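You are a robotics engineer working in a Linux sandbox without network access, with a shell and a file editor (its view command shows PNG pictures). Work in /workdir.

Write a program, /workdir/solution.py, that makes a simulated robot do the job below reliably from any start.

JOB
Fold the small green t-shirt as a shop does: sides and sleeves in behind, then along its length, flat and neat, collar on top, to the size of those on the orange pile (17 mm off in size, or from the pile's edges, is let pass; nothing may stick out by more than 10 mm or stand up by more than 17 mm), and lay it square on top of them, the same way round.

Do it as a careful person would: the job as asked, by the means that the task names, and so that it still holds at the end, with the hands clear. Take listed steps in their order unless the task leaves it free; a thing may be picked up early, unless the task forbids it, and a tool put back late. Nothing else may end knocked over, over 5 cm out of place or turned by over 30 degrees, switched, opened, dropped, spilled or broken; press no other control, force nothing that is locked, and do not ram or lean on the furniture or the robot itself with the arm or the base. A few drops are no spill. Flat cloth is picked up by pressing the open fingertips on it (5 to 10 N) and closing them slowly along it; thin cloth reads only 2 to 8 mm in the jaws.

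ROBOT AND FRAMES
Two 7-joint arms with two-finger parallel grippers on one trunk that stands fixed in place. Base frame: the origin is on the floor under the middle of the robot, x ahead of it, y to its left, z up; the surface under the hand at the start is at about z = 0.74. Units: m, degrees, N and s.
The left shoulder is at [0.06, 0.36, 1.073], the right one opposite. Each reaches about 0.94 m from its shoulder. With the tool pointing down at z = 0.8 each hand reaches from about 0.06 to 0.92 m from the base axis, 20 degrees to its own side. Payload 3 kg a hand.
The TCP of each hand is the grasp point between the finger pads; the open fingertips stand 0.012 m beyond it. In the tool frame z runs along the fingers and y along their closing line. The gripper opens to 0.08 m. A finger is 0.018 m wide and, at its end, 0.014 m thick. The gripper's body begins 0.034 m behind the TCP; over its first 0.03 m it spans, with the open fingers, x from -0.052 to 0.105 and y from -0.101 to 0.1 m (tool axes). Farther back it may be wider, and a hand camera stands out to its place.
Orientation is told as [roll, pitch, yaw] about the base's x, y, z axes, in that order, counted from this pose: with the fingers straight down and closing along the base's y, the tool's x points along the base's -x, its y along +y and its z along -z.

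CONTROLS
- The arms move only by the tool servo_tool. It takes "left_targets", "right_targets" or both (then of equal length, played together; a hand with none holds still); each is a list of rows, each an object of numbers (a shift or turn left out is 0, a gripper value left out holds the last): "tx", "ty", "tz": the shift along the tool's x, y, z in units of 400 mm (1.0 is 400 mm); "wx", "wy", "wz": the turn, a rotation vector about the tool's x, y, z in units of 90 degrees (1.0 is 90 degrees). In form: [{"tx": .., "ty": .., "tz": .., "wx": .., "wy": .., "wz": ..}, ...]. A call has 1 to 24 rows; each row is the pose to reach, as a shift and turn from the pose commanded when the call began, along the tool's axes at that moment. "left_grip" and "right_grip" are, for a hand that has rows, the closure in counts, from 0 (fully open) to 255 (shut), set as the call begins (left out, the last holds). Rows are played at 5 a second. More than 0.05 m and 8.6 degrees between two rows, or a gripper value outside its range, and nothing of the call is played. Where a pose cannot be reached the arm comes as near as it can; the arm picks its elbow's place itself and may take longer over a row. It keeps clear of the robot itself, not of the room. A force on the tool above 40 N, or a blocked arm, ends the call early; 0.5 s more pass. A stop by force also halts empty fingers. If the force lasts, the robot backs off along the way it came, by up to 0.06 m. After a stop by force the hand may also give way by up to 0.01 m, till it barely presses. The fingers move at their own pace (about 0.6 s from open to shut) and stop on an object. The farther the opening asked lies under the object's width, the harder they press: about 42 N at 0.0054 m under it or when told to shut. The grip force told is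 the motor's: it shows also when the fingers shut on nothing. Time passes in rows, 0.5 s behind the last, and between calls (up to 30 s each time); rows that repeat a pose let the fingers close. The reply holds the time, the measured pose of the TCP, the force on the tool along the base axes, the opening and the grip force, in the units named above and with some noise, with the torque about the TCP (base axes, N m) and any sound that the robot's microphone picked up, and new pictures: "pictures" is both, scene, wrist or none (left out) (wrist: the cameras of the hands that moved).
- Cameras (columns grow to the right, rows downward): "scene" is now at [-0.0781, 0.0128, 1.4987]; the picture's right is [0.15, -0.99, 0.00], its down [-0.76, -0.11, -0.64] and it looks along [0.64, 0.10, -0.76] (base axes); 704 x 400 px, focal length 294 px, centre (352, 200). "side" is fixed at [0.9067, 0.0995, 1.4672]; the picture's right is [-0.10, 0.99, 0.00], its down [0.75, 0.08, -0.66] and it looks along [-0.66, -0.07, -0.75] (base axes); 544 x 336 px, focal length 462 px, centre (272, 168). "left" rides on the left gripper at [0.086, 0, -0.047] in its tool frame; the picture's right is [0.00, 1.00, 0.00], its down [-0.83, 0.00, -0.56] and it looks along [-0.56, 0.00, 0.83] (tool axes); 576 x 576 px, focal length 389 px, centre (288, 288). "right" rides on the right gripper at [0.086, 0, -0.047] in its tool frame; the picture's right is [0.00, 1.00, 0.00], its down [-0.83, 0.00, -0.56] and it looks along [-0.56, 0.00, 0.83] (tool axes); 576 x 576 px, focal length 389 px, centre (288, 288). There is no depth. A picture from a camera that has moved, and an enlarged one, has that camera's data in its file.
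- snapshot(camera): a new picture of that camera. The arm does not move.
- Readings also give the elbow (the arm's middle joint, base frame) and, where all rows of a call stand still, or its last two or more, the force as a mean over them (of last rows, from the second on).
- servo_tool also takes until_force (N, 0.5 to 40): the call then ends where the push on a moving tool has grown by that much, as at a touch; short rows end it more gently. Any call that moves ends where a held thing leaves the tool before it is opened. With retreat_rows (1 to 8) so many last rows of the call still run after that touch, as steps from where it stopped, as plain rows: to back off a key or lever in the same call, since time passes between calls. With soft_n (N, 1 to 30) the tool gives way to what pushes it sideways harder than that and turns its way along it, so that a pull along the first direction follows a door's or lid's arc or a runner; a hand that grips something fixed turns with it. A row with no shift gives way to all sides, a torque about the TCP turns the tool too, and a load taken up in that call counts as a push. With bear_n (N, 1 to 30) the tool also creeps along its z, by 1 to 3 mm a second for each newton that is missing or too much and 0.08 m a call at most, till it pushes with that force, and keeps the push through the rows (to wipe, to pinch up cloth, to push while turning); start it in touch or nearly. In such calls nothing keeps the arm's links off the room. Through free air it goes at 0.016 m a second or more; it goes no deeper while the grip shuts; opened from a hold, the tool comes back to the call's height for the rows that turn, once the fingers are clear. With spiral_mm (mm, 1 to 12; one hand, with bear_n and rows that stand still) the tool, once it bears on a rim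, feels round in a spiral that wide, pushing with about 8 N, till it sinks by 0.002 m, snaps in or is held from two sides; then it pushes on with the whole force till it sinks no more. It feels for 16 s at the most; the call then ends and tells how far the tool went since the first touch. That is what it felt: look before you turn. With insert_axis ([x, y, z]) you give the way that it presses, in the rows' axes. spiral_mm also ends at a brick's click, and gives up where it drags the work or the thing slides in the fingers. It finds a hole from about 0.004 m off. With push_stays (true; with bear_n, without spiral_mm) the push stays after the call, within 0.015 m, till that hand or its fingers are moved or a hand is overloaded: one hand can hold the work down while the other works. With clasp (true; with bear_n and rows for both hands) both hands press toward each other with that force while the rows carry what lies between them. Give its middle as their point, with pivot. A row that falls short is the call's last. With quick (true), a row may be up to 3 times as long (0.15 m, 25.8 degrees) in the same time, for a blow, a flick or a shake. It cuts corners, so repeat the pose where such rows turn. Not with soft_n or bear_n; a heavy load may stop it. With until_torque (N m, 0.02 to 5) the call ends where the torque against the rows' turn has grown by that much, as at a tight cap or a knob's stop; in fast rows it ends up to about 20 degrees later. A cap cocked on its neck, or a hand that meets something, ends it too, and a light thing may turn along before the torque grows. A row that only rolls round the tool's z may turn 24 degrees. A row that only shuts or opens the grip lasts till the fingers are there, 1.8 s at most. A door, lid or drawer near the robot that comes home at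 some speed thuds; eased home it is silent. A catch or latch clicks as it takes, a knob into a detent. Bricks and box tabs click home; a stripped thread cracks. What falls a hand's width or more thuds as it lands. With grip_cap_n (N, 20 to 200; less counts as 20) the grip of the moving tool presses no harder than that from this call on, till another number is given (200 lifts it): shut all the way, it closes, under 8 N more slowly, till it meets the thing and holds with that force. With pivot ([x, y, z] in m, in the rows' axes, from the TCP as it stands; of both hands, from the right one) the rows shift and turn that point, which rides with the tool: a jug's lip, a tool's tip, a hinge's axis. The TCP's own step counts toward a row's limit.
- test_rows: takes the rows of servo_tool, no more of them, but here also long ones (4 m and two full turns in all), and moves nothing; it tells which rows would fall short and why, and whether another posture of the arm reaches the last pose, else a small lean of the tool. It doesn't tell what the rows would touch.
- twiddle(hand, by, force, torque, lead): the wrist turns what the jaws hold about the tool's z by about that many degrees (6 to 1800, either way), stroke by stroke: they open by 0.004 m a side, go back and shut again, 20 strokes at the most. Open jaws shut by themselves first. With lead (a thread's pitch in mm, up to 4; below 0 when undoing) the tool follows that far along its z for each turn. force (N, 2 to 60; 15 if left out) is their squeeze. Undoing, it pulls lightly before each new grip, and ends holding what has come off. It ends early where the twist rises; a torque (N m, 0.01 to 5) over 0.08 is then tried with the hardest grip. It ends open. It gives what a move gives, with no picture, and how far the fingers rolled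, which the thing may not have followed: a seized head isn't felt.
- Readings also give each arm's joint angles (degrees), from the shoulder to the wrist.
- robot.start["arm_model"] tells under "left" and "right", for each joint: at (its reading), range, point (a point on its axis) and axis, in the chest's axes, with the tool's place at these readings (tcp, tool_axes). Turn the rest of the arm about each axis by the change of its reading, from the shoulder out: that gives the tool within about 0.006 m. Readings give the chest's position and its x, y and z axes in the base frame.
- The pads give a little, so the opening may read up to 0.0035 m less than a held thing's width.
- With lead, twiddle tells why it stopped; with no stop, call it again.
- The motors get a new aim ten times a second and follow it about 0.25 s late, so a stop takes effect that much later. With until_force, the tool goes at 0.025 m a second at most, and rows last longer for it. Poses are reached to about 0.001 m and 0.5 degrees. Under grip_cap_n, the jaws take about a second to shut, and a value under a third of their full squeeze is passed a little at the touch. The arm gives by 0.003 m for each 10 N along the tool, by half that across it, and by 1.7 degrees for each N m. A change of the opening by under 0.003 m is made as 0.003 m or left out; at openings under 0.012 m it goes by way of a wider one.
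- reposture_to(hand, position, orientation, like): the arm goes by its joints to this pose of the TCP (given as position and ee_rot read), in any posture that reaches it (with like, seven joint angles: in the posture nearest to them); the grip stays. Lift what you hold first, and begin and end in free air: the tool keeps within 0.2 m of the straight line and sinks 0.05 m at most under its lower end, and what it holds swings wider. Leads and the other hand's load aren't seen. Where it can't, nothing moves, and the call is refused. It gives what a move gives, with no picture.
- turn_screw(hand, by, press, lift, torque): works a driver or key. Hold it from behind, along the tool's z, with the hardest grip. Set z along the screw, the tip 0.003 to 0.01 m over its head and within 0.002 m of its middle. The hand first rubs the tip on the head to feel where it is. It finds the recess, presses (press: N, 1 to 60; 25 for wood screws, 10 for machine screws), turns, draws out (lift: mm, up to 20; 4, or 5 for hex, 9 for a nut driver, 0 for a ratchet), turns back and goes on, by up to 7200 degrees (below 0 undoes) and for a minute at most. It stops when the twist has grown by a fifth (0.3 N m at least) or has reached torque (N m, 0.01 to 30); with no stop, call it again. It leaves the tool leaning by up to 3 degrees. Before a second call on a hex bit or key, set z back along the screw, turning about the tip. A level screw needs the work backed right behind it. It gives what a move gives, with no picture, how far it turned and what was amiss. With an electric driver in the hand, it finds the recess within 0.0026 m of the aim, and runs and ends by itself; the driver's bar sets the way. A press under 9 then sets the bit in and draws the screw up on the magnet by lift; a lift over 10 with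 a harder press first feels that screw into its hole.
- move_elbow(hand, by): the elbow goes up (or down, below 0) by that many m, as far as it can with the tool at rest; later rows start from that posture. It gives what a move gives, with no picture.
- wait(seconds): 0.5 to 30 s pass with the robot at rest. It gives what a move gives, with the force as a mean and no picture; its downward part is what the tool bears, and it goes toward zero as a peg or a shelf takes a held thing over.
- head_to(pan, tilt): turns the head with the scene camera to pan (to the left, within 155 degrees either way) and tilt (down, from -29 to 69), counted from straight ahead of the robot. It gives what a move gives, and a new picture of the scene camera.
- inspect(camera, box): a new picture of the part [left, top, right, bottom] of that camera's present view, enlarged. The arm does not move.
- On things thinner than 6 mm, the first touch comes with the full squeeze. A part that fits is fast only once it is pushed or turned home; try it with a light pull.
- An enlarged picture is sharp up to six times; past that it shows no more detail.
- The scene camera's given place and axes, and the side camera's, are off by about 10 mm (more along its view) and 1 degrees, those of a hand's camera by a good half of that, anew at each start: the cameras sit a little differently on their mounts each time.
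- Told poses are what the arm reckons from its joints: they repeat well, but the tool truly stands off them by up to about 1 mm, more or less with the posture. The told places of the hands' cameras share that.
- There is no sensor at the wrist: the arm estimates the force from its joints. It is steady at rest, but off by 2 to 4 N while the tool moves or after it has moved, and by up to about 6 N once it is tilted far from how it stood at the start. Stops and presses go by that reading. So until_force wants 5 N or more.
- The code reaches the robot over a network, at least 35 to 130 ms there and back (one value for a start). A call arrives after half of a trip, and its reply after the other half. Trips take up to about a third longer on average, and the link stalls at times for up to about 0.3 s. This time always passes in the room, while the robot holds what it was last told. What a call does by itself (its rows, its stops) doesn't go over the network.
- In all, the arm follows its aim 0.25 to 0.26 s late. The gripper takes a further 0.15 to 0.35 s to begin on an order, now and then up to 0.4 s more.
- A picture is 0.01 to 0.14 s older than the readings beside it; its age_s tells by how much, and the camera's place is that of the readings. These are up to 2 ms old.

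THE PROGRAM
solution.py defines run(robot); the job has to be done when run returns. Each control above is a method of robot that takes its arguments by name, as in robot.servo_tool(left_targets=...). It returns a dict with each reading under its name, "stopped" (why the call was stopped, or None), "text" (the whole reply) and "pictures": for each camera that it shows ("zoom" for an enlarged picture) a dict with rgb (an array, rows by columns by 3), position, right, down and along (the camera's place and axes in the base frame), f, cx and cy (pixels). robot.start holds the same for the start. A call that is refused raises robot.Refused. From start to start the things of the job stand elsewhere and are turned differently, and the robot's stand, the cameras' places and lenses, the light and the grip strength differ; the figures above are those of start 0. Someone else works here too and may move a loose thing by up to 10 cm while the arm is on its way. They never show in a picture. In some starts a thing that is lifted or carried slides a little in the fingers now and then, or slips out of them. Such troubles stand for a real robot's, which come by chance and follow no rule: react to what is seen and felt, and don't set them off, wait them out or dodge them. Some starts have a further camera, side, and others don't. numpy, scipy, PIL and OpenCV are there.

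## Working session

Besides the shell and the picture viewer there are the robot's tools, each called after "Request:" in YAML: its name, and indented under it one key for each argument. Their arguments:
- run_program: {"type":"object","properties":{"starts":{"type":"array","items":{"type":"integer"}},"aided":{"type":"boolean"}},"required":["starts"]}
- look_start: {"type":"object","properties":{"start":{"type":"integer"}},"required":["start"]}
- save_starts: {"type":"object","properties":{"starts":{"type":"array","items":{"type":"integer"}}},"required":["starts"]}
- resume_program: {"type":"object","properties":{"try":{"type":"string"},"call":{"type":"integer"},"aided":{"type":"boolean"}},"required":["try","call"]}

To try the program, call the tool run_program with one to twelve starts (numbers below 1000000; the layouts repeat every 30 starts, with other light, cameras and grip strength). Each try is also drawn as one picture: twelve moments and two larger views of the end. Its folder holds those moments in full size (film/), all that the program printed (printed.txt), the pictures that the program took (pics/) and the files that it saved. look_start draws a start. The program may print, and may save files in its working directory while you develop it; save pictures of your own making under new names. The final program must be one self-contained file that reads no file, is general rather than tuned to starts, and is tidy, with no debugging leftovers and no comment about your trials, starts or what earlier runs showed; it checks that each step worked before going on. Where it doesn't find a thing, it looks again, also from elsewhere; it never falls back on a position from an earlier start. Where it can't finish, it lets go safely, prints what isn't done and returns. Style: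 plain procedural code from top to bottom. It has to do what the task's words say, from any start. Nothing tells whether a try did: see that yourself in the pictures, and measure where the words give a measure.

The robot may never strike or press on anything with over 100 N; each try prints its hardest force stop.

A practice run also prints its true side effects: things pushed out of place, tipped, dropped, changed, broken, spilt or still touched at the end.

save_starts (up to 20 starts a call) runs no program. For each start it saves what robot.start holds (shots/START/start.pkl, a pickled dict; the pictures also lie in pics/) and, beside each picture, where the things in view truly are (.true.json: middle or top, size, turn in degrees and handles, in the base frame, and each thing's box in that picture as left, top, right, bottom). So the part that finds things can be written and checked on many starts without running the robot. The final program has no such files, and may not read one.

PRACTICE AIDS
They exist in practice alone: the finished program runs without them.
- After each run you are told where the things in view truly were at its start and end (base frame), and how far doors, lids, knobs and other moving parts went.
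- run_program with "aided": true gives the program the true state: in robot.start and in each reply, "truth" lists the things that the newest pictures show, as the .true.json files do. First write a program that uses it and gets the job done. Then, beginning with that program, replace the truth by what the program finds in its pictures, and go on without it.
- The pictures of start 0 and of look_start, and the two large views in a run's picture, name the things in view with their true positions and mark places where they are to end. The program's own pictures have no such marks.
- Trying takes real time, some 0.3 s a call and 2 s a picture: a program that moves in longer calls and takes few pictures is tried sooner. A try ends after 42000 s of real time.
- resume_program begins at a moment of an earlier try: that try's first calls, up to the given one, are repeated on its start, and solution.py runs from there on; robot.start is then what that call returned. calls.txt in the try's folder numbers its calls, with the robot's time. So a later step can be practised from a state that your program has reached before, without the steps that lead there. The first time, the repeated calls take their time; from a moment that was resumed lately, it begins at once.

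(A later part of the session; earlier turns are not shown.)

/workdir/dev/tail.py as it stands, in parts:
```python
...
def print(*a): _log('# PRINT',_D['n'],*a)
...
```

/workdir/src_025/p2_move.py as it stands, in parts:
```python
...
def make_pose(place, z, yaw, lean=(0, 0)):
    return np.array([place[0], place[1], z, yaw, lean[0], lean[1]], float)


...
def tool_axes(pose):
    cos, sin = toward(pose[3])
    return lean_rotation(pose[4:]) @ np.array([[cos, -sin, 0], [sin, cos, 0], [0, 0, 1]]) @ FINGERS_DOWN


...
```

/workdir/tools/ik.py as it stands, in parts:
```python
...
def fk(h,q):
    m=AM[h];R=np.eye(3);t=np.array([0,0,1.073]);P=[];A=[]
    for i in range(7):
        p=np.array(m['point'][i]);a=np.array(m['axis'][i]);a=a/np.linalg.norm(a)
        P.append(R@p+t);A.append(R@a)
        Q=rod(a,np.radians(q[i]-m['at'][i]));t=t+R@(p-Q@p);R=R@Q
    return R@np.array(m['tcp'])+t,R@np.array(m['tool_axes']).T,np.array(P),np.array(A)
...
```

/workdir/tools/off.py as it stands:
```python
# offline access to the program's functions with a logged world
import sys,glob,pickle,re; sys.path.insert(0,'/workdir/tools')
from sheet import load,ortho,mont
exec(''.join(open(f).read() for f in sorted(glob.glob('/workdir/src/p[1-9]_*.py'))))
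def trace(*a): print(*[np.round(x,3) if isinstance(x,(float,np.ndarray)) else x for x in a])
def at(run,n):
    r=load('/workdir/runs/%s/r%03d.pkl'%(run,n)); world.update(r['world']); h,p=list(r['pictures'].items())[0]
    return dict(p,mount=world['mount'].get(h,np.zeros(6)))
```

```bash
cd /workdir && cat > /tmp/k1.py <<'EOF'
exec(open('/workdir/tools/off.py').read())
import ik as K
def family(h,pose,q0):
    R=tool_axes(pose); out=[]
    for sgn in (1,-1):
        q=np.array(q0,float)
        for k in range(400):
            x,Q,P,A=K.fk(h,q)
            e=np.r_[pose[:3]-x,0.3*Rotation.from_matrix(R@Q.T).as_rotvec()]
            J=np.r_[np.cross(A,x-P).T,0.3*A.T]; n=np.linalg.svd(J)[2][-1]
            n=n*(np.sign(n@last) if k else sgn); last=n
            q=q+np.degrees(np.linalg.pinv(J,1e-3)@e)+n*(1.0 if k>5 else 0)
            if k>5 and k%25==0 and np.linalg.norm(e)<0.002: out.append((sgn*k,q.round().astype(int),P[3].round(2)))
    return sorted(out,key=lambda o:o[0])
for h,pose,q0 in (('left',make_pose((0.40,0.125),0.76,-90,(8,-16)),[30,25,12,140,115,2,-165]),('left',make_pose((0.40,0.125),0.76,-90,(8,-16)),[0,25,30,155,30,-12,-90])):
    print(h,pose)
    for o in family(h,pose,q0): print('  ',*o)
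EOF
python /tmp/k1.py
```

```text
left [  0.4     0.125   0.76  -90.      8.    -16.   ]
   -375 [216 152   7 157 194 113 -53] [0.   0.41 0.76]
   -350 [200 152  -9 157 187 114 -59] [-0.02  0.37  0.76]
   -325 [184 149 -25 157 179 115 -66] [-0.04  0.33  0.76]
   -300 [169 144 -40 157 169 114 -75] [-0.06  0.28  0.78]
   -275 [157 136 -52 156 158 111 -85] [-0.08  0.22  0.81]
   -250 [146 124 -62 155 147 104 -95] [-0.1   0.16  0.87]
   -225 [ 138  109  -67  154  136   95 -105] [-0.1   0.11  0.94]
   -200 [ 131   93  -70  152  127   83 -115] [-0.09  0.07  1.03]
   -175 [ 124   77  -69  150  121   69 -123] [-0.05  0.06  1.12]
   -150 [ 117   60  -66  149  115   55 -130] [-0.    0.07  1.2 ]
   -125 [ 107   46  -59  147  112   41 -136] [0.06 0.1  1.27]
   -100 [  93   35  -47  146  110   29 -142] [0.11 0.13 1.3 ]
   -75 [  77   28  -32  144  109   20 -147] [0.15 0.17 1.32]
   -50 [  60   25  -17  143  110   13 -152] [0.18 0.19 1.33]
   -25 [  43   24   -1  142  112    7 -159] [0.21 0.22 1.33]
   25 [  20   27   20  137  124   -2 -177] [0.25 0.26 1.32]
   50 [  14   29   25  134  138   -5 -195] [0.27 0.27 1.31]
   75 [  10   31   25  131  154   -6 -214] [0.28 0.28 1.31]
   100 [   9   32   23  129  170   -7 -233] [0.28 0.29 1.3 ]
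   125 [   7   32   21  129  186   -7 -252] [0.29 0.3  1.3 ]
   150 [   5   32   19  130  202   -6 -271] [0.29 0.31 1.3 ]
   175 [   2   32   19  133  217   -5 -290] [0.29 0.33 1.3 ]
   200 [  -4   32   22  136  232   -3 -308] [0.3  0.35 1.3 ]
   225 [ -15   34   30  140  244    2 -324] [0.3  0.38 1.29]
   250 [ -29   40   42  143  249   11 -336] [0.3  0.43 1.28]
   275 [ -43   50   53  145  251   22 -345] [0.31 0.49 1.24]
   300 [ -54   63   61  147  249   36 -352] [0.3  0.56 1.18]
   325 [ -63   79   65  148  246   51 -359] [0.27 0.61 1.1 ]
   350 [ -70   95   66  150  241   66 -366] [0.24 0.63 1.02]
   375 [ -78  111   65  151  234   80 -374] [0.19 0.62 0.93]
left [  0.4     0.125   0.76  -90.      8.    -16.   ]
   -375 [  35  174  185  129   10 -120 -233] [0.16 0.3  0.77]
   -350 [  18  174  167  130   12 -119 -231] [0.16 0.31 0.77]
   -325 [   1  173  149  130   14 -119 -228] [0.17 0.31 0.77]
   -300 [ -15  172  131  130   17 -118 -225] [0.17 0.33 0.77]
   -275 [ -31  167  113  130   22 -117 -219] [0.19 0.35 0.77]
   -250 [ -40  158   98  132   31 -113 -208] [0.21 0.39 0.79]
   -225 [ -43  143   90  134   42 -106 -195] [0.25 0.43 0.82]
   -200 [ -43  128   84  136   51  -96 -183] [0.3  0.47 0.88]
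   -175 [ -41  111   80  138   59  -84 -173] [0.33 0.49 0.95]
   -150 [ -38   94   76  140   65  -71 -164] [0.36 0.49 1.04]
   -125 [ -33   77   72  142   69  -57 -155] [0.36 0.47 1.13]
   -100 [ -27   60   67  145   71  -42 -146] [0.35 0.43 1.2 ]
   -75 [ -20   47   59  147   67  -30 -134] [0.33 0.38 1.26]
   -50 [ -13   38   51  151   56  -23 -119] [0.3  0.35 1.29]
   -25 [  -8   33   44  154   41  -19 -102] [0.29 0.33 1.3 ]
   25 [  0  29  32 157  14 -18 -77] [0.28 0.32 1.31]
   50 [  6  28  22 157  -3 -17 -62] [0.27 0.31 1.32]
   75 [ 12  27  13 157 -20 -18 -48] [0.27 0.3  1.32]
   100 [ 20  27   2 155 -35 -19 -33] [0.26 0.28 1.32]
   125 [ 28  28  -8 152 -50 -21 -19] [0.26 0.27 1.31]
   150 [ 40  30 -21 150 -61 -25  -5] [0.25 0.24 1.31]
   175 [ 53  35 -34 147 -68 -32   6] [0.24 0.2  1.29]
   200 [ 67  43 -47 145 -71 -42  15] [0.22 0.15 1.27]
   225 [ 79  55 -58 143 -70 -54  23] [0.19 0.1  1.22]
   250 [ 87  70 -65 141 -66 -68  31] [0.15 0.06 1.15]
   275 [ 93  86 -71 139 -61 -81  40] [0.12 0.04 1.07]
   300 [ 98 103 -75 137 -53 -94  50] [0.1  0.05 0.99]
   325 [ 101  119  -80  134  -44 -104   62] [0.09 0.08 0.91]
   350 [ 103  134  -85  132  -33 -112   75] [0.09 0.12 0.85]
   375 [ 103  148  -92  130  -21 -117   90] [0.1  0.17 0.81]
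```

```bash
cd /workdir && wc -l src/*.py && cat src/p1_head.py src/p2*.py
```

```text
  101 src/p1_head.py
  187 src/p2_move.py
  188 src/p3_see.py
   66 src/p4_fit.py
  127 src/p5_grip.py
  216 src/p6_spread.py
  121 src/p7_fold.py
  196 src/p8_pile.py
   74 src/p9_main.py
 1276 total
"""Fold the green t-shirt as a shop does and lay it on the orange pile.

The shirt is spread out face down, its sides and sleeves are folded in and its hem is folded up.
Both hands then take the packet by its fold and lay it, front up, on the pile. A pile that the left
hand cannot reach is slid nearer for that and slid back afterwards.

A pose is [x, y, z, yaw, lean x, lean y]; the lean tells where the fingers point, in degrees from
straight down. Places on the shirt are (u, v): u across it, v from the collar towards the hem.
"""
import cv2
import numpy as np
from scipy.ndimage import gaussian_filter1d, grey_closing, map_coordinates, median_filter
from scipy.optimize import least_squares
from scipy.spatial import cKDTree
from scipy.spatial.transform import Rotation

HANDS = ("left", "right")
SIDE = {"left": 1, "right": -1}
OTHER = {"left": "right", "right": "left"}
SHOULDER = {hand: np.array([0.06, 0.36 * SIDE[hand], 1.073]) for hand in HANDS}
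PARK = {hand: np.array([0.40, 0.52 * SIDE[hand], 1.05, -60 * SIDE[hand], 0, 0]) for hand in HANDS}
PARK_JOINTS = [-25, -29, 0, 151, 0, 58, -85]
FINGERS_DOWN = np.diag([-1.0, 1.0, -1.0])
WRIST_NEAR, WRIST_FAR = 0.275, 0.685        # how far from its shoulder a wrist can be
CAMERA = np.array([0.086, 0.0, -0.047])     # a hand camera's place in the tool frame
CAMERA_LEAN = 34.0
BODY_CORNERS = np.array([[x, s * y, -0.034] for s in (1, -1)
                         for x, y in ((-0.052, 0.02), (-0.032, 0.1), (0.032, 0.1), (0.105, 0.02))])
HAND_BALLS = np.array([[0, y, -0.066, 0.035] for y in (-0.07, -0.035, 0, 0.035, 0.07)]
                      + [[0.086, 0, -0.05, 0.025], [-0.035, 0, -0.05, 0.02],
                         [0, 0, -0.13, 0.048], [0, 0, -0.2, 0.05], [0, 0, -0.27, 0.05]])

TABLE = 0.74
TOUCH = TABLE + 0.012                       # the TCP's height with the fingertips on the table
PILE_HEIGHT = 0.042
PILE_RIM = 0.003                            # the pile's rounded rim, which does not show from above
MAP_ORIGIN, MAP_SHAPE, CELL = np.array([0.1, -0.75]), (1100, 1500), 0.001

# One half of the flat shirt's outline, from the middle of the collar to the middle of the hem.
HALF_OUTLINE = np.array([[0, 0.013], [0.027, 0.009], [0.049, 0], [0.060, 0.012], [0.132, 0.043],
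                         [0.245, 0.106], [0.196, 0.189], [0.158, 0.179], [0.153, 0.427], [0, 0.427]])
HALF_WIDTH, LENGTH = HALF_OUTLINE[-2]

WIDTH_GAIN = 0.014                          # the packet grows this much wider when it is turned over
LENGTH_GAIN = 0.01                          # and this much longer
TAPER = 0.034                               # the hem end is folded this much narrower, to hide it under the front
SLEEVE_ALLOWANCE = (0.037, 0.051)           # cloth taken up by a fold and its pinch: at the first and second sleeve,
HEM_ALLOWANCE = 0.042                       # at a corner of the hem
LENGTH_ALLOWANCE = 0.026                    # and in the fold across the length
RELEASE_INSET = 0.037                       # how far inside the laid shirt's fold the fingers open

FAULTS = ("is off the pile's size or edges", "sticks out", "stands up")
LIMITS = np.array([0.017, 0.010, 0.017])    # what the job lets pass
AIMS = np.array([0.013, 0.006, 0.010])      # what the first attempt is held to
ATTEMPTS = 7

world = {}


class Setback(Exception):
    """A step did not work; the hands let go and the job is taken up from what is seen."""


class FellShort(Setback):
    """A hand did not get to where it was sent."""


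class Missed(Setback):
    """A pinch caught too little, and the cloth still lies as it did."""


# ---------------------------------------------------------------- plane geometry

def unit(vector):
    return np.asarray(vector, float) / max(np.linalg.norm(vector), 1e-9)


def heading(vector):
    return np.degrees(np.arctan2(vector[1], vector[0]))


def toward(degrees):
    return np.array([np.cos(np.radians(degrees)), np.sin(np.radians(degrees))])


def left_of(vector):
    return np.array([-vector[1], vector[0]])


def wrap(degrees, middle=0.0):
    return (degrees - middle + 180) % 360 - 180 + middle


def as_complex(points):
    return points[..., 0] + 1j * points[..., 1]


def as_points(numbers):
    return np.stack([np.real(numbers), np.imag(numbers)], axis=-1)


# ---------------------------------------------------------------- moving the hands

def make_pose(place, z, yaw, lean=(0, 0)):
    return np.array([place[0], place[1], z, yaw, lean[0], lean[1]], float)


def lean_rotation(lean):
    return Rotation.from_rotvec([lean[1], -lean[0], 0], degrees=True).as_matrix()


def tool_axes(pose):
    cos, sin = toward(pose[3])
    return lean_rotation(pose[4:]) @ np.array([[cos, -sin, 0], [sin, cos, 0], [0, 0, 1]]) @ FINGERS_DOWN


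def pose_of(hand):
    reading = world["reading"]
    turn = Rotation.from_euler("xyz", reading[hand + "_ee_rot"], degrees=True).as_matrix()
    fingers = -turn[:, 2]
    lean = unit(fingers[:2]) * np.degrees(np.arccos(np.clip(-fingers[2], -1, 1)))
    yaw = heading((lean_rotation(lean).T @ turn)[:, 0])
    return np.array([*reading[hand + "_position"], wrap(yaw, world["yaw"][hand]), *lean])


def shifted(pose, shift=(0, 0), up=0.0):
    return pose + [shift[0], shift[1], up, 0, 0, 0]


def wrist_of(hand, pose):
    fingers = tool_axes(pose)[:, 2]
    flange = pose[:3] - 0.207 * fingers
    home = SHOULDER[hand] - flange
    return flange + 0.088 * unit(home - (home @ fingers) * fingers)


def reaches(hand, pose, farthest=WRIST_FAR):
    return WRIST_NEAR < np.linalg.norm(wrist_of(hand, pose) - SHOULDER[hand]) < farthest


def leaned(hand, pose):
    """The pose with the least added lean that brings it into reach."""
    outward = pose[:2] - SHOULDER[hand][:2]
    way = unit(outward) if np.linalg.norm(outward) > 0.5 else np.array([-1.0, 0.0])
    for degrees in range(0, 76, 2):
        tried = pose + [0, 0, 0, 0, *(way * degrees)]
        if reaches(hand, tried):
            break
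    return tried


def headroom(pose):
    """How far the gripper's body and camera stay above the table and the pile."""
    corners = pose[:3] + BODY_CORNERS @ tool_axes(pose).T
    floor = TABLE
    if world["pile"]:
        floor = floor + PILE_HEIGHT * (outside_pile(corners[:, :2]) < 0)
    return (corners[:, 2] - floor).min()


def arm_balls(hand, pose):
    """Balls (x, y, z, radius) that stand for the hand and the forearm."""
    wrist = wrist_of(hand, pose)
    line = wrist - SHOULDER[hand]
    span = np.linalg.norm(line)
    along = (0.327 ** 2 - 0.393 ** 2 + span ** 2) / (2 * span)
    upward = unit([0, 0, 1] - line * line[2] / span ** 2)
    elbow = SHOULDER[hand] + line * along / span + upward * np.sqrt(max(0.327 ** 2 - along ** 2, 0))
    forearm = np.c_[np.linspace(wrist, elbow, 6), np.full(6, 0.05)]
    return np.vstack([np.c_[pose[:3] + HAND_BALLS[:, :3] @ tool_axes(pose).T, HAND_BALLS[:, 3]], forearm])


def gap_between(poses, balls=None):
    left, right = (arm_balls(hand, poses[hand] if hand in poses else pose_of(hand))[:balls] for hand in HANDS)
    apart = np.linalg.norm(left[:, None, :3] - right[None, :, :3], axis=2)
    return (apart - left[:, None, 3] - right[None, :, 3]).min()


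def steps_along(paths, step, turn):
    """Cuts the hands' paths into steps that are played together."""
    paths = {hand: np.vstack([pose_of(hand), path]) for hand, path in paths.items()}
    steps = []
    for leg in range(len(next(iter(paths.values()))) - 1):
        changes = [path[leg + 1] - path[leg] for path in paths.values()]
        count = int(max(max(np.linalg.norm(c[:3]) / step, np.linalg.norm(c[3:]) / turn) for c in changes)) + 1
        for part in np.arange(1, count + 1) / count:
            steps.append({hand: path[leg] + part * (path[leg + 1] - path[leg]) for hand, path in paths.items()})
    return steps


def rows_for(start, poses):
    axes = tool_axes(start)
    return [dict(zip(("tx", "ty", "tz", "wx", "wy", "wz"), np.r_[
        axes.T @ (pose[:3] - start[:3]) / 0.4, Rotation.from_matrix(axes.T @ tool_axes(pose)).as_rotvec(degrees=True) / 90].tolist()))
        for pose in poses]


def move(paths, step=0.04, turn=8.0, hold=0, opening=None, **options):
    """Plays a pose or a list of poses for each hand named, and checks that the hands got there."""
    steps = steps_along(paths, step, turn)
    steps += steps[-1:] * hold
    feeling = "until_force" in options or "bear_n" in options
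    least_gap = min(0.0, gap_between({}, len(HAND_BALLS)) - 0.005)
    least_room = min(0.002, *(headroom(pose_of(hand)) - 0.002 for hand in paths))
    for poses in steps:
        if gap_between(poses, len(HAND_BALLS)) < least_gap:
            raise Setback("the hands would meet")
        if not feeling and min(headroom(pose) for pose in poses.values()) < least_room:
            raise Setback("a hand would strike the table or the pile")
    if opening is not None:
        options.update({hand + "_grip": int(round(255 * (1 - opening / 0.08))) for hand in paths})
    start = {hand: pose_of(hand) for hand in paths}
    for first in range(0, len(steps), 24):
        batch = steps[first:first + 24]
        for hand in paths:
            options[hand + "_targets"] = rows_for(start[hand], [poses[hand] for poses in batch])
        try:
            reply = world["reading"] = world["robot"].servo_tool(**options)
        except world["robot"].Refused as refusal:
            raise Setback(f"a move was refused: {refusal}")
        for hand in paths:
            world["yaw"][hand] = min(batch, key=lambda poses: np.linalg.norm(
                np.r_[poses[hand][:3] - pose_of(hand)[:3], 0.1 * (tool_axes(poses[hand]) - tool_axes(pose_of(hand))).ravel()]))[hand][3]
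        if reply["stopped"] and "until_force" in options:
            break
        if reply["stopped"]:
            raise Setback(f"a move was stopped: {reply['stopped']}")
        start = batch[-1]
        if not feeling and any(np.linalg.norm(pose_of(h)[:3] - start[h][:3]) > 0.02 for h in paths):
            raise FellShort("a hand fell short of its place")
    return reply


def stay(hands, **options):
    return move({hand: pose_of(hand) for hand in hands}, **options)


def free_paths(goals):
    """Paths through free air that keep the arms apart."""
    least_gap = min(0.03, gap_between({}) - 0.005, gap_between(goals) - 0.005)
    for spread in (0.0, 0.08, 0.16, 0.24):
        paths = {}
        for hand, goal in goals.items():
            ends = [shifted(pose, (0, spread * SIDE[hand]), max(0.0, 0.88 - pose[2])) for pose in (pose_of(hand), goal)]
            paths[hand] = [leaned(hand, pose) for pose in np.linspace(*ends, 3)] + [goal]
        if all(gap_between(poses) > least_gap for poses in steps_along(paths, 0.05, 10)):
            break
    return paths


def travel(goals, opening=0.08):
    """Takes empty hands to their goals, if need be by way of their parking places; a hand with no goal is parked."""
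    goals = {hand: goals.get(hand, PARK[hand]) for hand in HANDS}
    try:
        move(free_paths(goals), step=0.08, turn=18, opening=opening, quick=True)
    except FellShort:
        park()
        move(free_paths(goals), opening=opening)


def park(hands=HANDS):
    """Parks the hands, nearer one first, and sets the elbows upright."""
    for hand in sorted(hands, key=lambda hand: pose_of(hand)[0]):
        try:
            move({hand: free_paths({hand: PARK[hand]})[hand]}, step=0.08, turn=18, opening=0.08, quick=True)
        except FellShort:
            pass
        try:
            world["reading"] = world["robot"].reposture_to(
                hand=hand, position=PARK[hand][:3].tolist(), orientation=[0, 0, PARK[hand][3]], like=PARK_JOINTS)
            world["yaw"][hand] = PARK[hand][3]
        except world["robot"].Refused as refusal:
            print(f"The {hand} elbow stays as it is: {refusal}")


def elbow_swing(hand):
    return abs(world["reading"][hand + "_joint angles"][2])


def all_in_reach(paths):
    rows = {}
    for hand, path in paths.items():
        here = pose_of(hand)
        half_turned = make_pose(here, here[2], (here[3] + path[0][3]) / 2, here[4:])
        rows[hand + "_targets"] = rows_for(here, [half_turned] + path)
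    return "every row is in reach" in world["robot"].test_rows(**rows)["text"]
```

```bash
cd /workdir && cat src/p3*.py src/p4*.py
```

```text
# ---------------------------------------------------------------- seeing

def camera_frame(picture, mount):
    """The camera's place and axes, corrected for how it sits on its mount."""
    axes = np.array([picture["right"], picture["down"], picture["along"]]).T
    return picture["position"] + axes @ mount[:3], axes @ Rotation.from_rotvec(mount[3:]).as_matrix()


def to_pixels(picture, places, z):
    origin, axes = camera_frame(picture, picture["mount"])
    seen = (places - origin[:2]) @ axes[:2] + (z - origin[2]) * axes[2]
    return seen[..., :2] / np.maximum(seen[..., 2:], 1e-3) * picture["f"] + [picture["cx"] - 0.5, picture["cy"] - 0.5]


def to_places(picture, pixels, z, mount):
    origin, axes = camera_frame(picture, mount)
    rays = np.c_[(pixels - [picture["cx"] - 0.5, picture["cy"] - 0.5]) / picture["f"], np.ones(len(pixels))] @ axes.T
    return origin[:2] + rays[:, :2] * (z - origin[2]) / rays[:, 2:]


def in_clear_view(pixels):
    """Which pixels lie in a hand camera's picture and not behind its open fingers."""
    across, down = np.abs(pixels[..., 0] - 288), pixels[..., 1]
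    return (across < 284) & (down > 3) & (down < 572) & ((down < 375) | (across < 135))


def photograph(hand):
    return dict(world["robot"].snapshot(camera=hand)["pictures"][hand], mount=world["mount"][hand])


def viewpoint(hand, place, height):
    """The pose that holds a hand's camera over a place, looking straight down."""
    pose = make_pose(place, TABLE + height, -180 * SIDE[hand], (CAMERA_LEAN, 0))
    pose[:3] -= tool_axes(pose) @ CAMERA + [0.07 * height, 0, 0]
    while not reaches(hand, pose) and np.linalg.norm(pose[:2] - SHOULDER[hand][:2]) > 0.5:
        pose[:2] -= 0.01 * unit(pose[:2] - SHOULDER[hand][:2])
    return leaned(hand, pose)


def look_down(hand, place, height=0.52):
    if elbow_swing(hand) > 45:
        park()
    travel({hand: viewpoint(hand, place, height)})
    if elbow_swing(OTHER[hand]) > 20:
        park([OTHER[hand]])
    return photograph(hand)


def blur(image, width):
    return cv2.GaussianBlur(image, (0, 0), width)


def colour_map(picture, z):
    """Masks of the table as seen from above, for things at height z: seen, green, yellow and orange."""
    places = MAP_ORIGIN + np.moveaxis(np.indices(MAP_SHAPE), 0, -1) * CELL
    pixels = to_pixels(picture, places, z).astype(np.float32)
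    image = cv2.remap(blur(picture["rgb"], 0.7), pixels, None, cv2.INTER_LINEAR).astype(np.float32)
    depth = places[..., 0] - table_edge(places[..., 1])
    seen = in_clear_view(pixels) & (depth > -0.03) & (depth < 0.68)
    table = image[seen & (depth > 0.02) & (np.abs(places[..., 1]) < 0.5)][::17]
    brightness = table.min(axis=1)
    white = np.median(table[brightness >= np.percentile(brightness, 70)], axis=0)
    red, green, blue = np.moveaxis(image / white + 0.03, -1, 0)
    return {"seen": seen,
            "green": seen & (green > 1.07 * red) & (green > 1.2 * blue),
            "yellow": seen & (green > 2.0 * blue) & (green > 0.74 * red) & (red > 0.93 * green) & (red > 0.45),
            "orange": seen & (red > 1.35 * green) & (red > 2.0 * blue) & (red > 0.55) & (depth > 0.01) & (places[..., 1] < 0.3)}


def even_points(outline, spacing=0.003):
    """A closed outline as evenly spaced points that run anticlockwise, with their outward normals."""
    if cv2.contourArea(outline.astype(np.float32), oriented=True) < 0:
        outline = outline[::-1]
    ring = as_complex(np.vstack([outline, outline[:1]]))
    run = np.r_[0, np.cumsum(np.abs(np.diff(ring)))]
    points = np.interp(np.arange(0, run[-1], spacing), run, ring)
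    chords = np.roll(points, -2) - np.roll(points, 2)
    return as_points(points), as_points(-1j * chords / np.maximum(np.abs(chords), 1e-9))


def biggest_patch(mask, seen):
    """The outline, area and middle of a mask's biggest patch, or None."""
    mask = cv2.morphologyEx(mask.astype(np.uint8), cv2.MORPH_OPEN, np.ones((3, 3), np.uint8))
    mask = cv2.morphologyEx(mask, cv2.MORPH_CLOSE, np.ones((5, 5), np.uint8))
    contour = max(cv2.findContours(mask, cv2.RETR_EXTERNAL, cv2.CHAIN_APPROX_NONE)[0], key=cv2.contourArea, default=None)
    if contour is None or cv2.contourArea(contour) * CELL ** 2 < 0.004:
        return None
    filled = cv2.drawContours(np.zeros_like(mask), [contour], 0, 1, -1)
    outline = MAP_ORIGIN + gaussian_filter1d(contour[:, 0, ::-1].astype(float), 2, axis=0, mode="wrap") * CELL
    points, normals = even_points(outline)
    return {"points": points, "normals": normals, "mask": filled > 0, "area": filled.sum() * CELL ** 2,
            "middle": MAP_ORIGIN + np.argwhere(filled).mean(axis=0) * CELL,
            "whole": not (cv2.dilate(filled, np.ones((7, 7), np.uint8)) > seen).any()}


def shirt_in(picture, z):
    colours = colour_map(picture, z)
    shirt = biggest_patch(colours["green"] | colours["yellow"], colours["seen"])
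    if shirt:
        shirt["picture"], shirt["z"] = picture, z
        around = cv2.dilate(shirt["mask"].astype(np.uint8), np.ones((81, 81), np.uint8)) > 0
        shirt["orange_beside"] = (colours["orange"] & around).sum() * CELL ** 2
        shirt["front_up"] = (colours["yellow"] & shirt["mask"]).sum() * CELL ** 2 > 0.0002
    return shirt


def table_edge(y):
    return world["edge"][0] + world["edge"][1] * y


def edge_profiles(picture, offsets):
    """The steepness of the brightness on lines across the table's near edge, and the pixels on those lines."""
    ys = np.arange(-0.42, 0.42, 0.01)[:, None]
    pixels = to_pixels(picture, np.stack(np.broadcast_arrays(table_edge(ys) + offsets, ys), axis=-1), TABLE)
    grey = map_coordinates(picture["rgb"].min(axis=2).astype(float), [pixels[..., 1], pixels[..., 0]], order=1, mode="nearest")
    return gaussian_filter1d(grey, 4, axis=1, order=1) * in_clear_view(pixels), pixels


def edge_ends(picture):
    """Two pixels far apart on the table's near edge, or None if it does not show well."""
    steepness, pixels = edge_profiles(picture, np.arange(-0.04, 0.04, 0.0005))
    clear = steepness.max(axis=1) > max(1.5, 0.45 * steepness.max())
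    found = pixels[np.arange(len(pixels)), steepness.argmax(axis=1)][clear]
    if len(found) < 12:
        return None
    line = cv2.fitLine(found.astype(np.float32), cv2.DIST_L1, 0, 0.01, 0.01).ravel()
    found = found[np.abs((found - line[2:]) @ left_of(line[:2])) < 1.2]
    if len(found) < 12:
        return None
    line = cv2.fitLine(found.astype(np.float32), cv2.DIST_L2, 0, 0.01, 0.01).ravel()
    return line[2:] + np.outer((found[[0, -1]] - line[2:]) @ line[:2], line[:2])


def view_edge(hand, x, z, yaw, lean):
    y = 0.36 - np.sqrt(max(0.46 ** 2 - (x - 0.06) ** 2, 0.15 ** 2))
    yaw *= SIDE[hand]
    travel({hand: leaned(hand, make_pose((x, y * SIDE[hand]), z, yaw, -lean * toward(yaw)))})
    return photograph(hand)


def find_table_edge():
    offsets = np.arange(0.17, 0.7, 0.001)
    for hand, x in ((hand, x) for hand in HANDS for x in (0.55, 0.45, 0.65)):
        world["edge"] = (0.0, 0.0)
        picture = view_edge(hand, x, 1.15, 0, 30)
        world["edge"] = (offsets[np.clip(edge_profiles(picture, offsets)[0], -4, 4).sum(axis=0).argmax()], 0.0)
        if edge_ends(picture) is not None:
            return
    raise Setback("the table's edge is not to be seen")


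def calibrate(hand):
    """Works out from several views of the table's near edge where that runs and how a hand's camera sits on its mount."""
    pictures = [view_edge(hand, world["edge"][0] + ahead, z, yaw, lean) for ahead, z, yaw, lean in (
        (0.2, 1.15, 0, 30), (0.08, 0.95, 0, 34), (0.10, 1.1, -50, 20), (0.22, 1.1, -90, 20), (0.05, 1.1, -130, 20),
        (0.08, 0.93, -180, 10), (0.28, 1.1, -180, 15))]
    views = [(picture, ends) for picture in pictures if (ends := edge_ends(picture)) is not None]
    if not views:
        raise Setback("the table's edge is not to be seen")

    def misfits(guess):
        places = np.vstack([to_places(picture, ends, TABLE, guess[:6]) for picture, ends in views])
        return np.r_[(places[:, 0] - guess[6] - guess[7] * places[:, 1]) / 0.0006, guess[:3] / 0.006, guess[3:6] / 0.012]

    best = least_squares(misfits, np.r_[np.zeros(6), world["edge"]], loss="soft_l1", f_scale=2.0, x_scale=0.01).x
    world["mount"][hand], world["edge"] = best[:6], best[6:]
    trace("survey", hand, len(views), best, np.abs(misfits(best)[:-6]).max())


def search(what, recognise, guess, height):
    """Looks for a thing from above, where it is expected and then elsewhere, until it is seen whole and from close to plumb."""
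    for place in [guess] + [(x, y) for x in (0.55, 0.8) for y in (-0.3, 0.3)]:
        for _ in range(3):
            found = recognise(look_down("left" if place[1] > 0 else "right", place, height))
            if not found:
                break
            if found["whole"] and np.linalg.norm(found["middle"] - place) < 0.1:
                return found
            place = found["middle"]
        if found:
            return found
    raise Setback(f"the {what} is not to be seen")


def find_shirt(guess, z=TABLE + 0.005, height=0.52):
    return search("green shirt", lambda picture: shirt_in(picture, z), guess, height)


# ---------------------------------------------------------------- reading the shirt's outline

def shirt_model():
    return even_points(np.vstack([HALF_OUTLINE, HALF_OUTLINE[-2:0:-1] * [-1, 1]]))


def matches(shirt, model, normals, turn, shift, within):
    """For model points placed by a turn and a shift: the nearest outline points and which of them fit."""
    distance, nearest = cKDTree(shirt["points"]).query(as_points(turn * model + shift))
    aligned = np.real(as_complex(shirt["normals"])[nearest] * np.conj(turn * normals)) > 0.8
    return nearest, aligned * np.exp(-0.5 * (distance / within) ** 4)


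def fit_outline(shirt, weight):
    """Lays the flat shirt's outline on the seen one so that the weighted parts fit best.

    Gives the collar's place, the u and v axes, how well each model point fits and the weighted mean of that.
    """
    model, normals = (as_complex(part) for part in shirt_model())
    seen = as_complex(shirt["points"])
    used = np.flatnonzero(weight)
    at_model, at_seen = (grid.ravel() for grid in np.meshgrid(used[::4], np.arange(0, len(seen), 2)))
    around = np.array([[-20], [-10], [0], [10], [20]])
    ours, theirs = model[(at_model + around) % len(model)], seen[(at_seen + around) % len(seen)]
    turn = ((theirs - theirs.mean(0)) * np.conj(ours - ours.mean(0))).sum(0)
    turn /= np.maximum(np.abs(turn), 1e-12)
    shift = theirs.mean(0) - turn * ours.mean(0)
    alike = np.argsort(np.abs(turn * ours + shift - theirs).max(0))[:4000]
    turn, shift, few = turn[alike, None], shift[alike, None], used[::4]
    scores = matches(shirt, model[few], normals[few], turn, shift, 0.012)[1] @ weight[few]
    fits = []
    for best in np.argsort(-scores)[:25]:
        t, s = turn[best, 0], shift[best, 0]
        for within in (0.015, 0.012, 0.01, 0.01, 0.008, 0.008):
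            nearest, fit = matches(shirt, model, normals, t, s, within)
            share = fit * weight / max(fit @ weight, 1e-9)
            t = np.exp(1j * np.angle(share @ ((seen[nearest] - share @ seen[nearest]) * np.conj(model - share @ model))))
            s = share @ seen[nearest] - t * (share @ model)
        fit = matches(shirt, model, normals, t, s, 0.009)[1]
        fits.append({"collar": as_points(s), "u": as_points(t), "v": as_points(1j * t), "fit": fit,
                     "score": fit @ weight / weight.sum()})
    return max(fits, key=lambda found: found["score"])


def read_outline(shirt):
    """Fits the whole shirt, its hem end and its collar end to the seen outline."""
    u, v = np.abs(shirt_model()[0]).T
    body = 1.0 * ((u < 0.135) | (v > 0.2))
    hem = (v > LENGTH - 0.08) * np.where(u > 0.11, 1.0, 0.5)
    top = (v < 0.2) * np.where(u < 0.075, 2.5, np.where(u < 0.135, 1.0, 0.3))
    return fit_outline(shirt, body), fit_outline(shirt, hem), fit_outline(shirt, top)


def on_shirt(frame, u, v):
    return frame["collar"] + u * frame["u"] + v * frame["v"]


def edge_from(patch, place, way, lane=0.008, reach=0.05):
    """How far it is from a place to the outline, going one way along a narrow lane."""
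    ahead, aside = (patch["points"] - place) @ way, (patch["points"] - place) @ left_of(way)
    met = (np.abs(aside) < lane) & (np.abs(ahead) < reach) & (patch["normals"] @ way > 0)
    if not met.any():
        raise Setback("an edge of the shirt is not where it was expected")
    return np.median(ahead[met])
```

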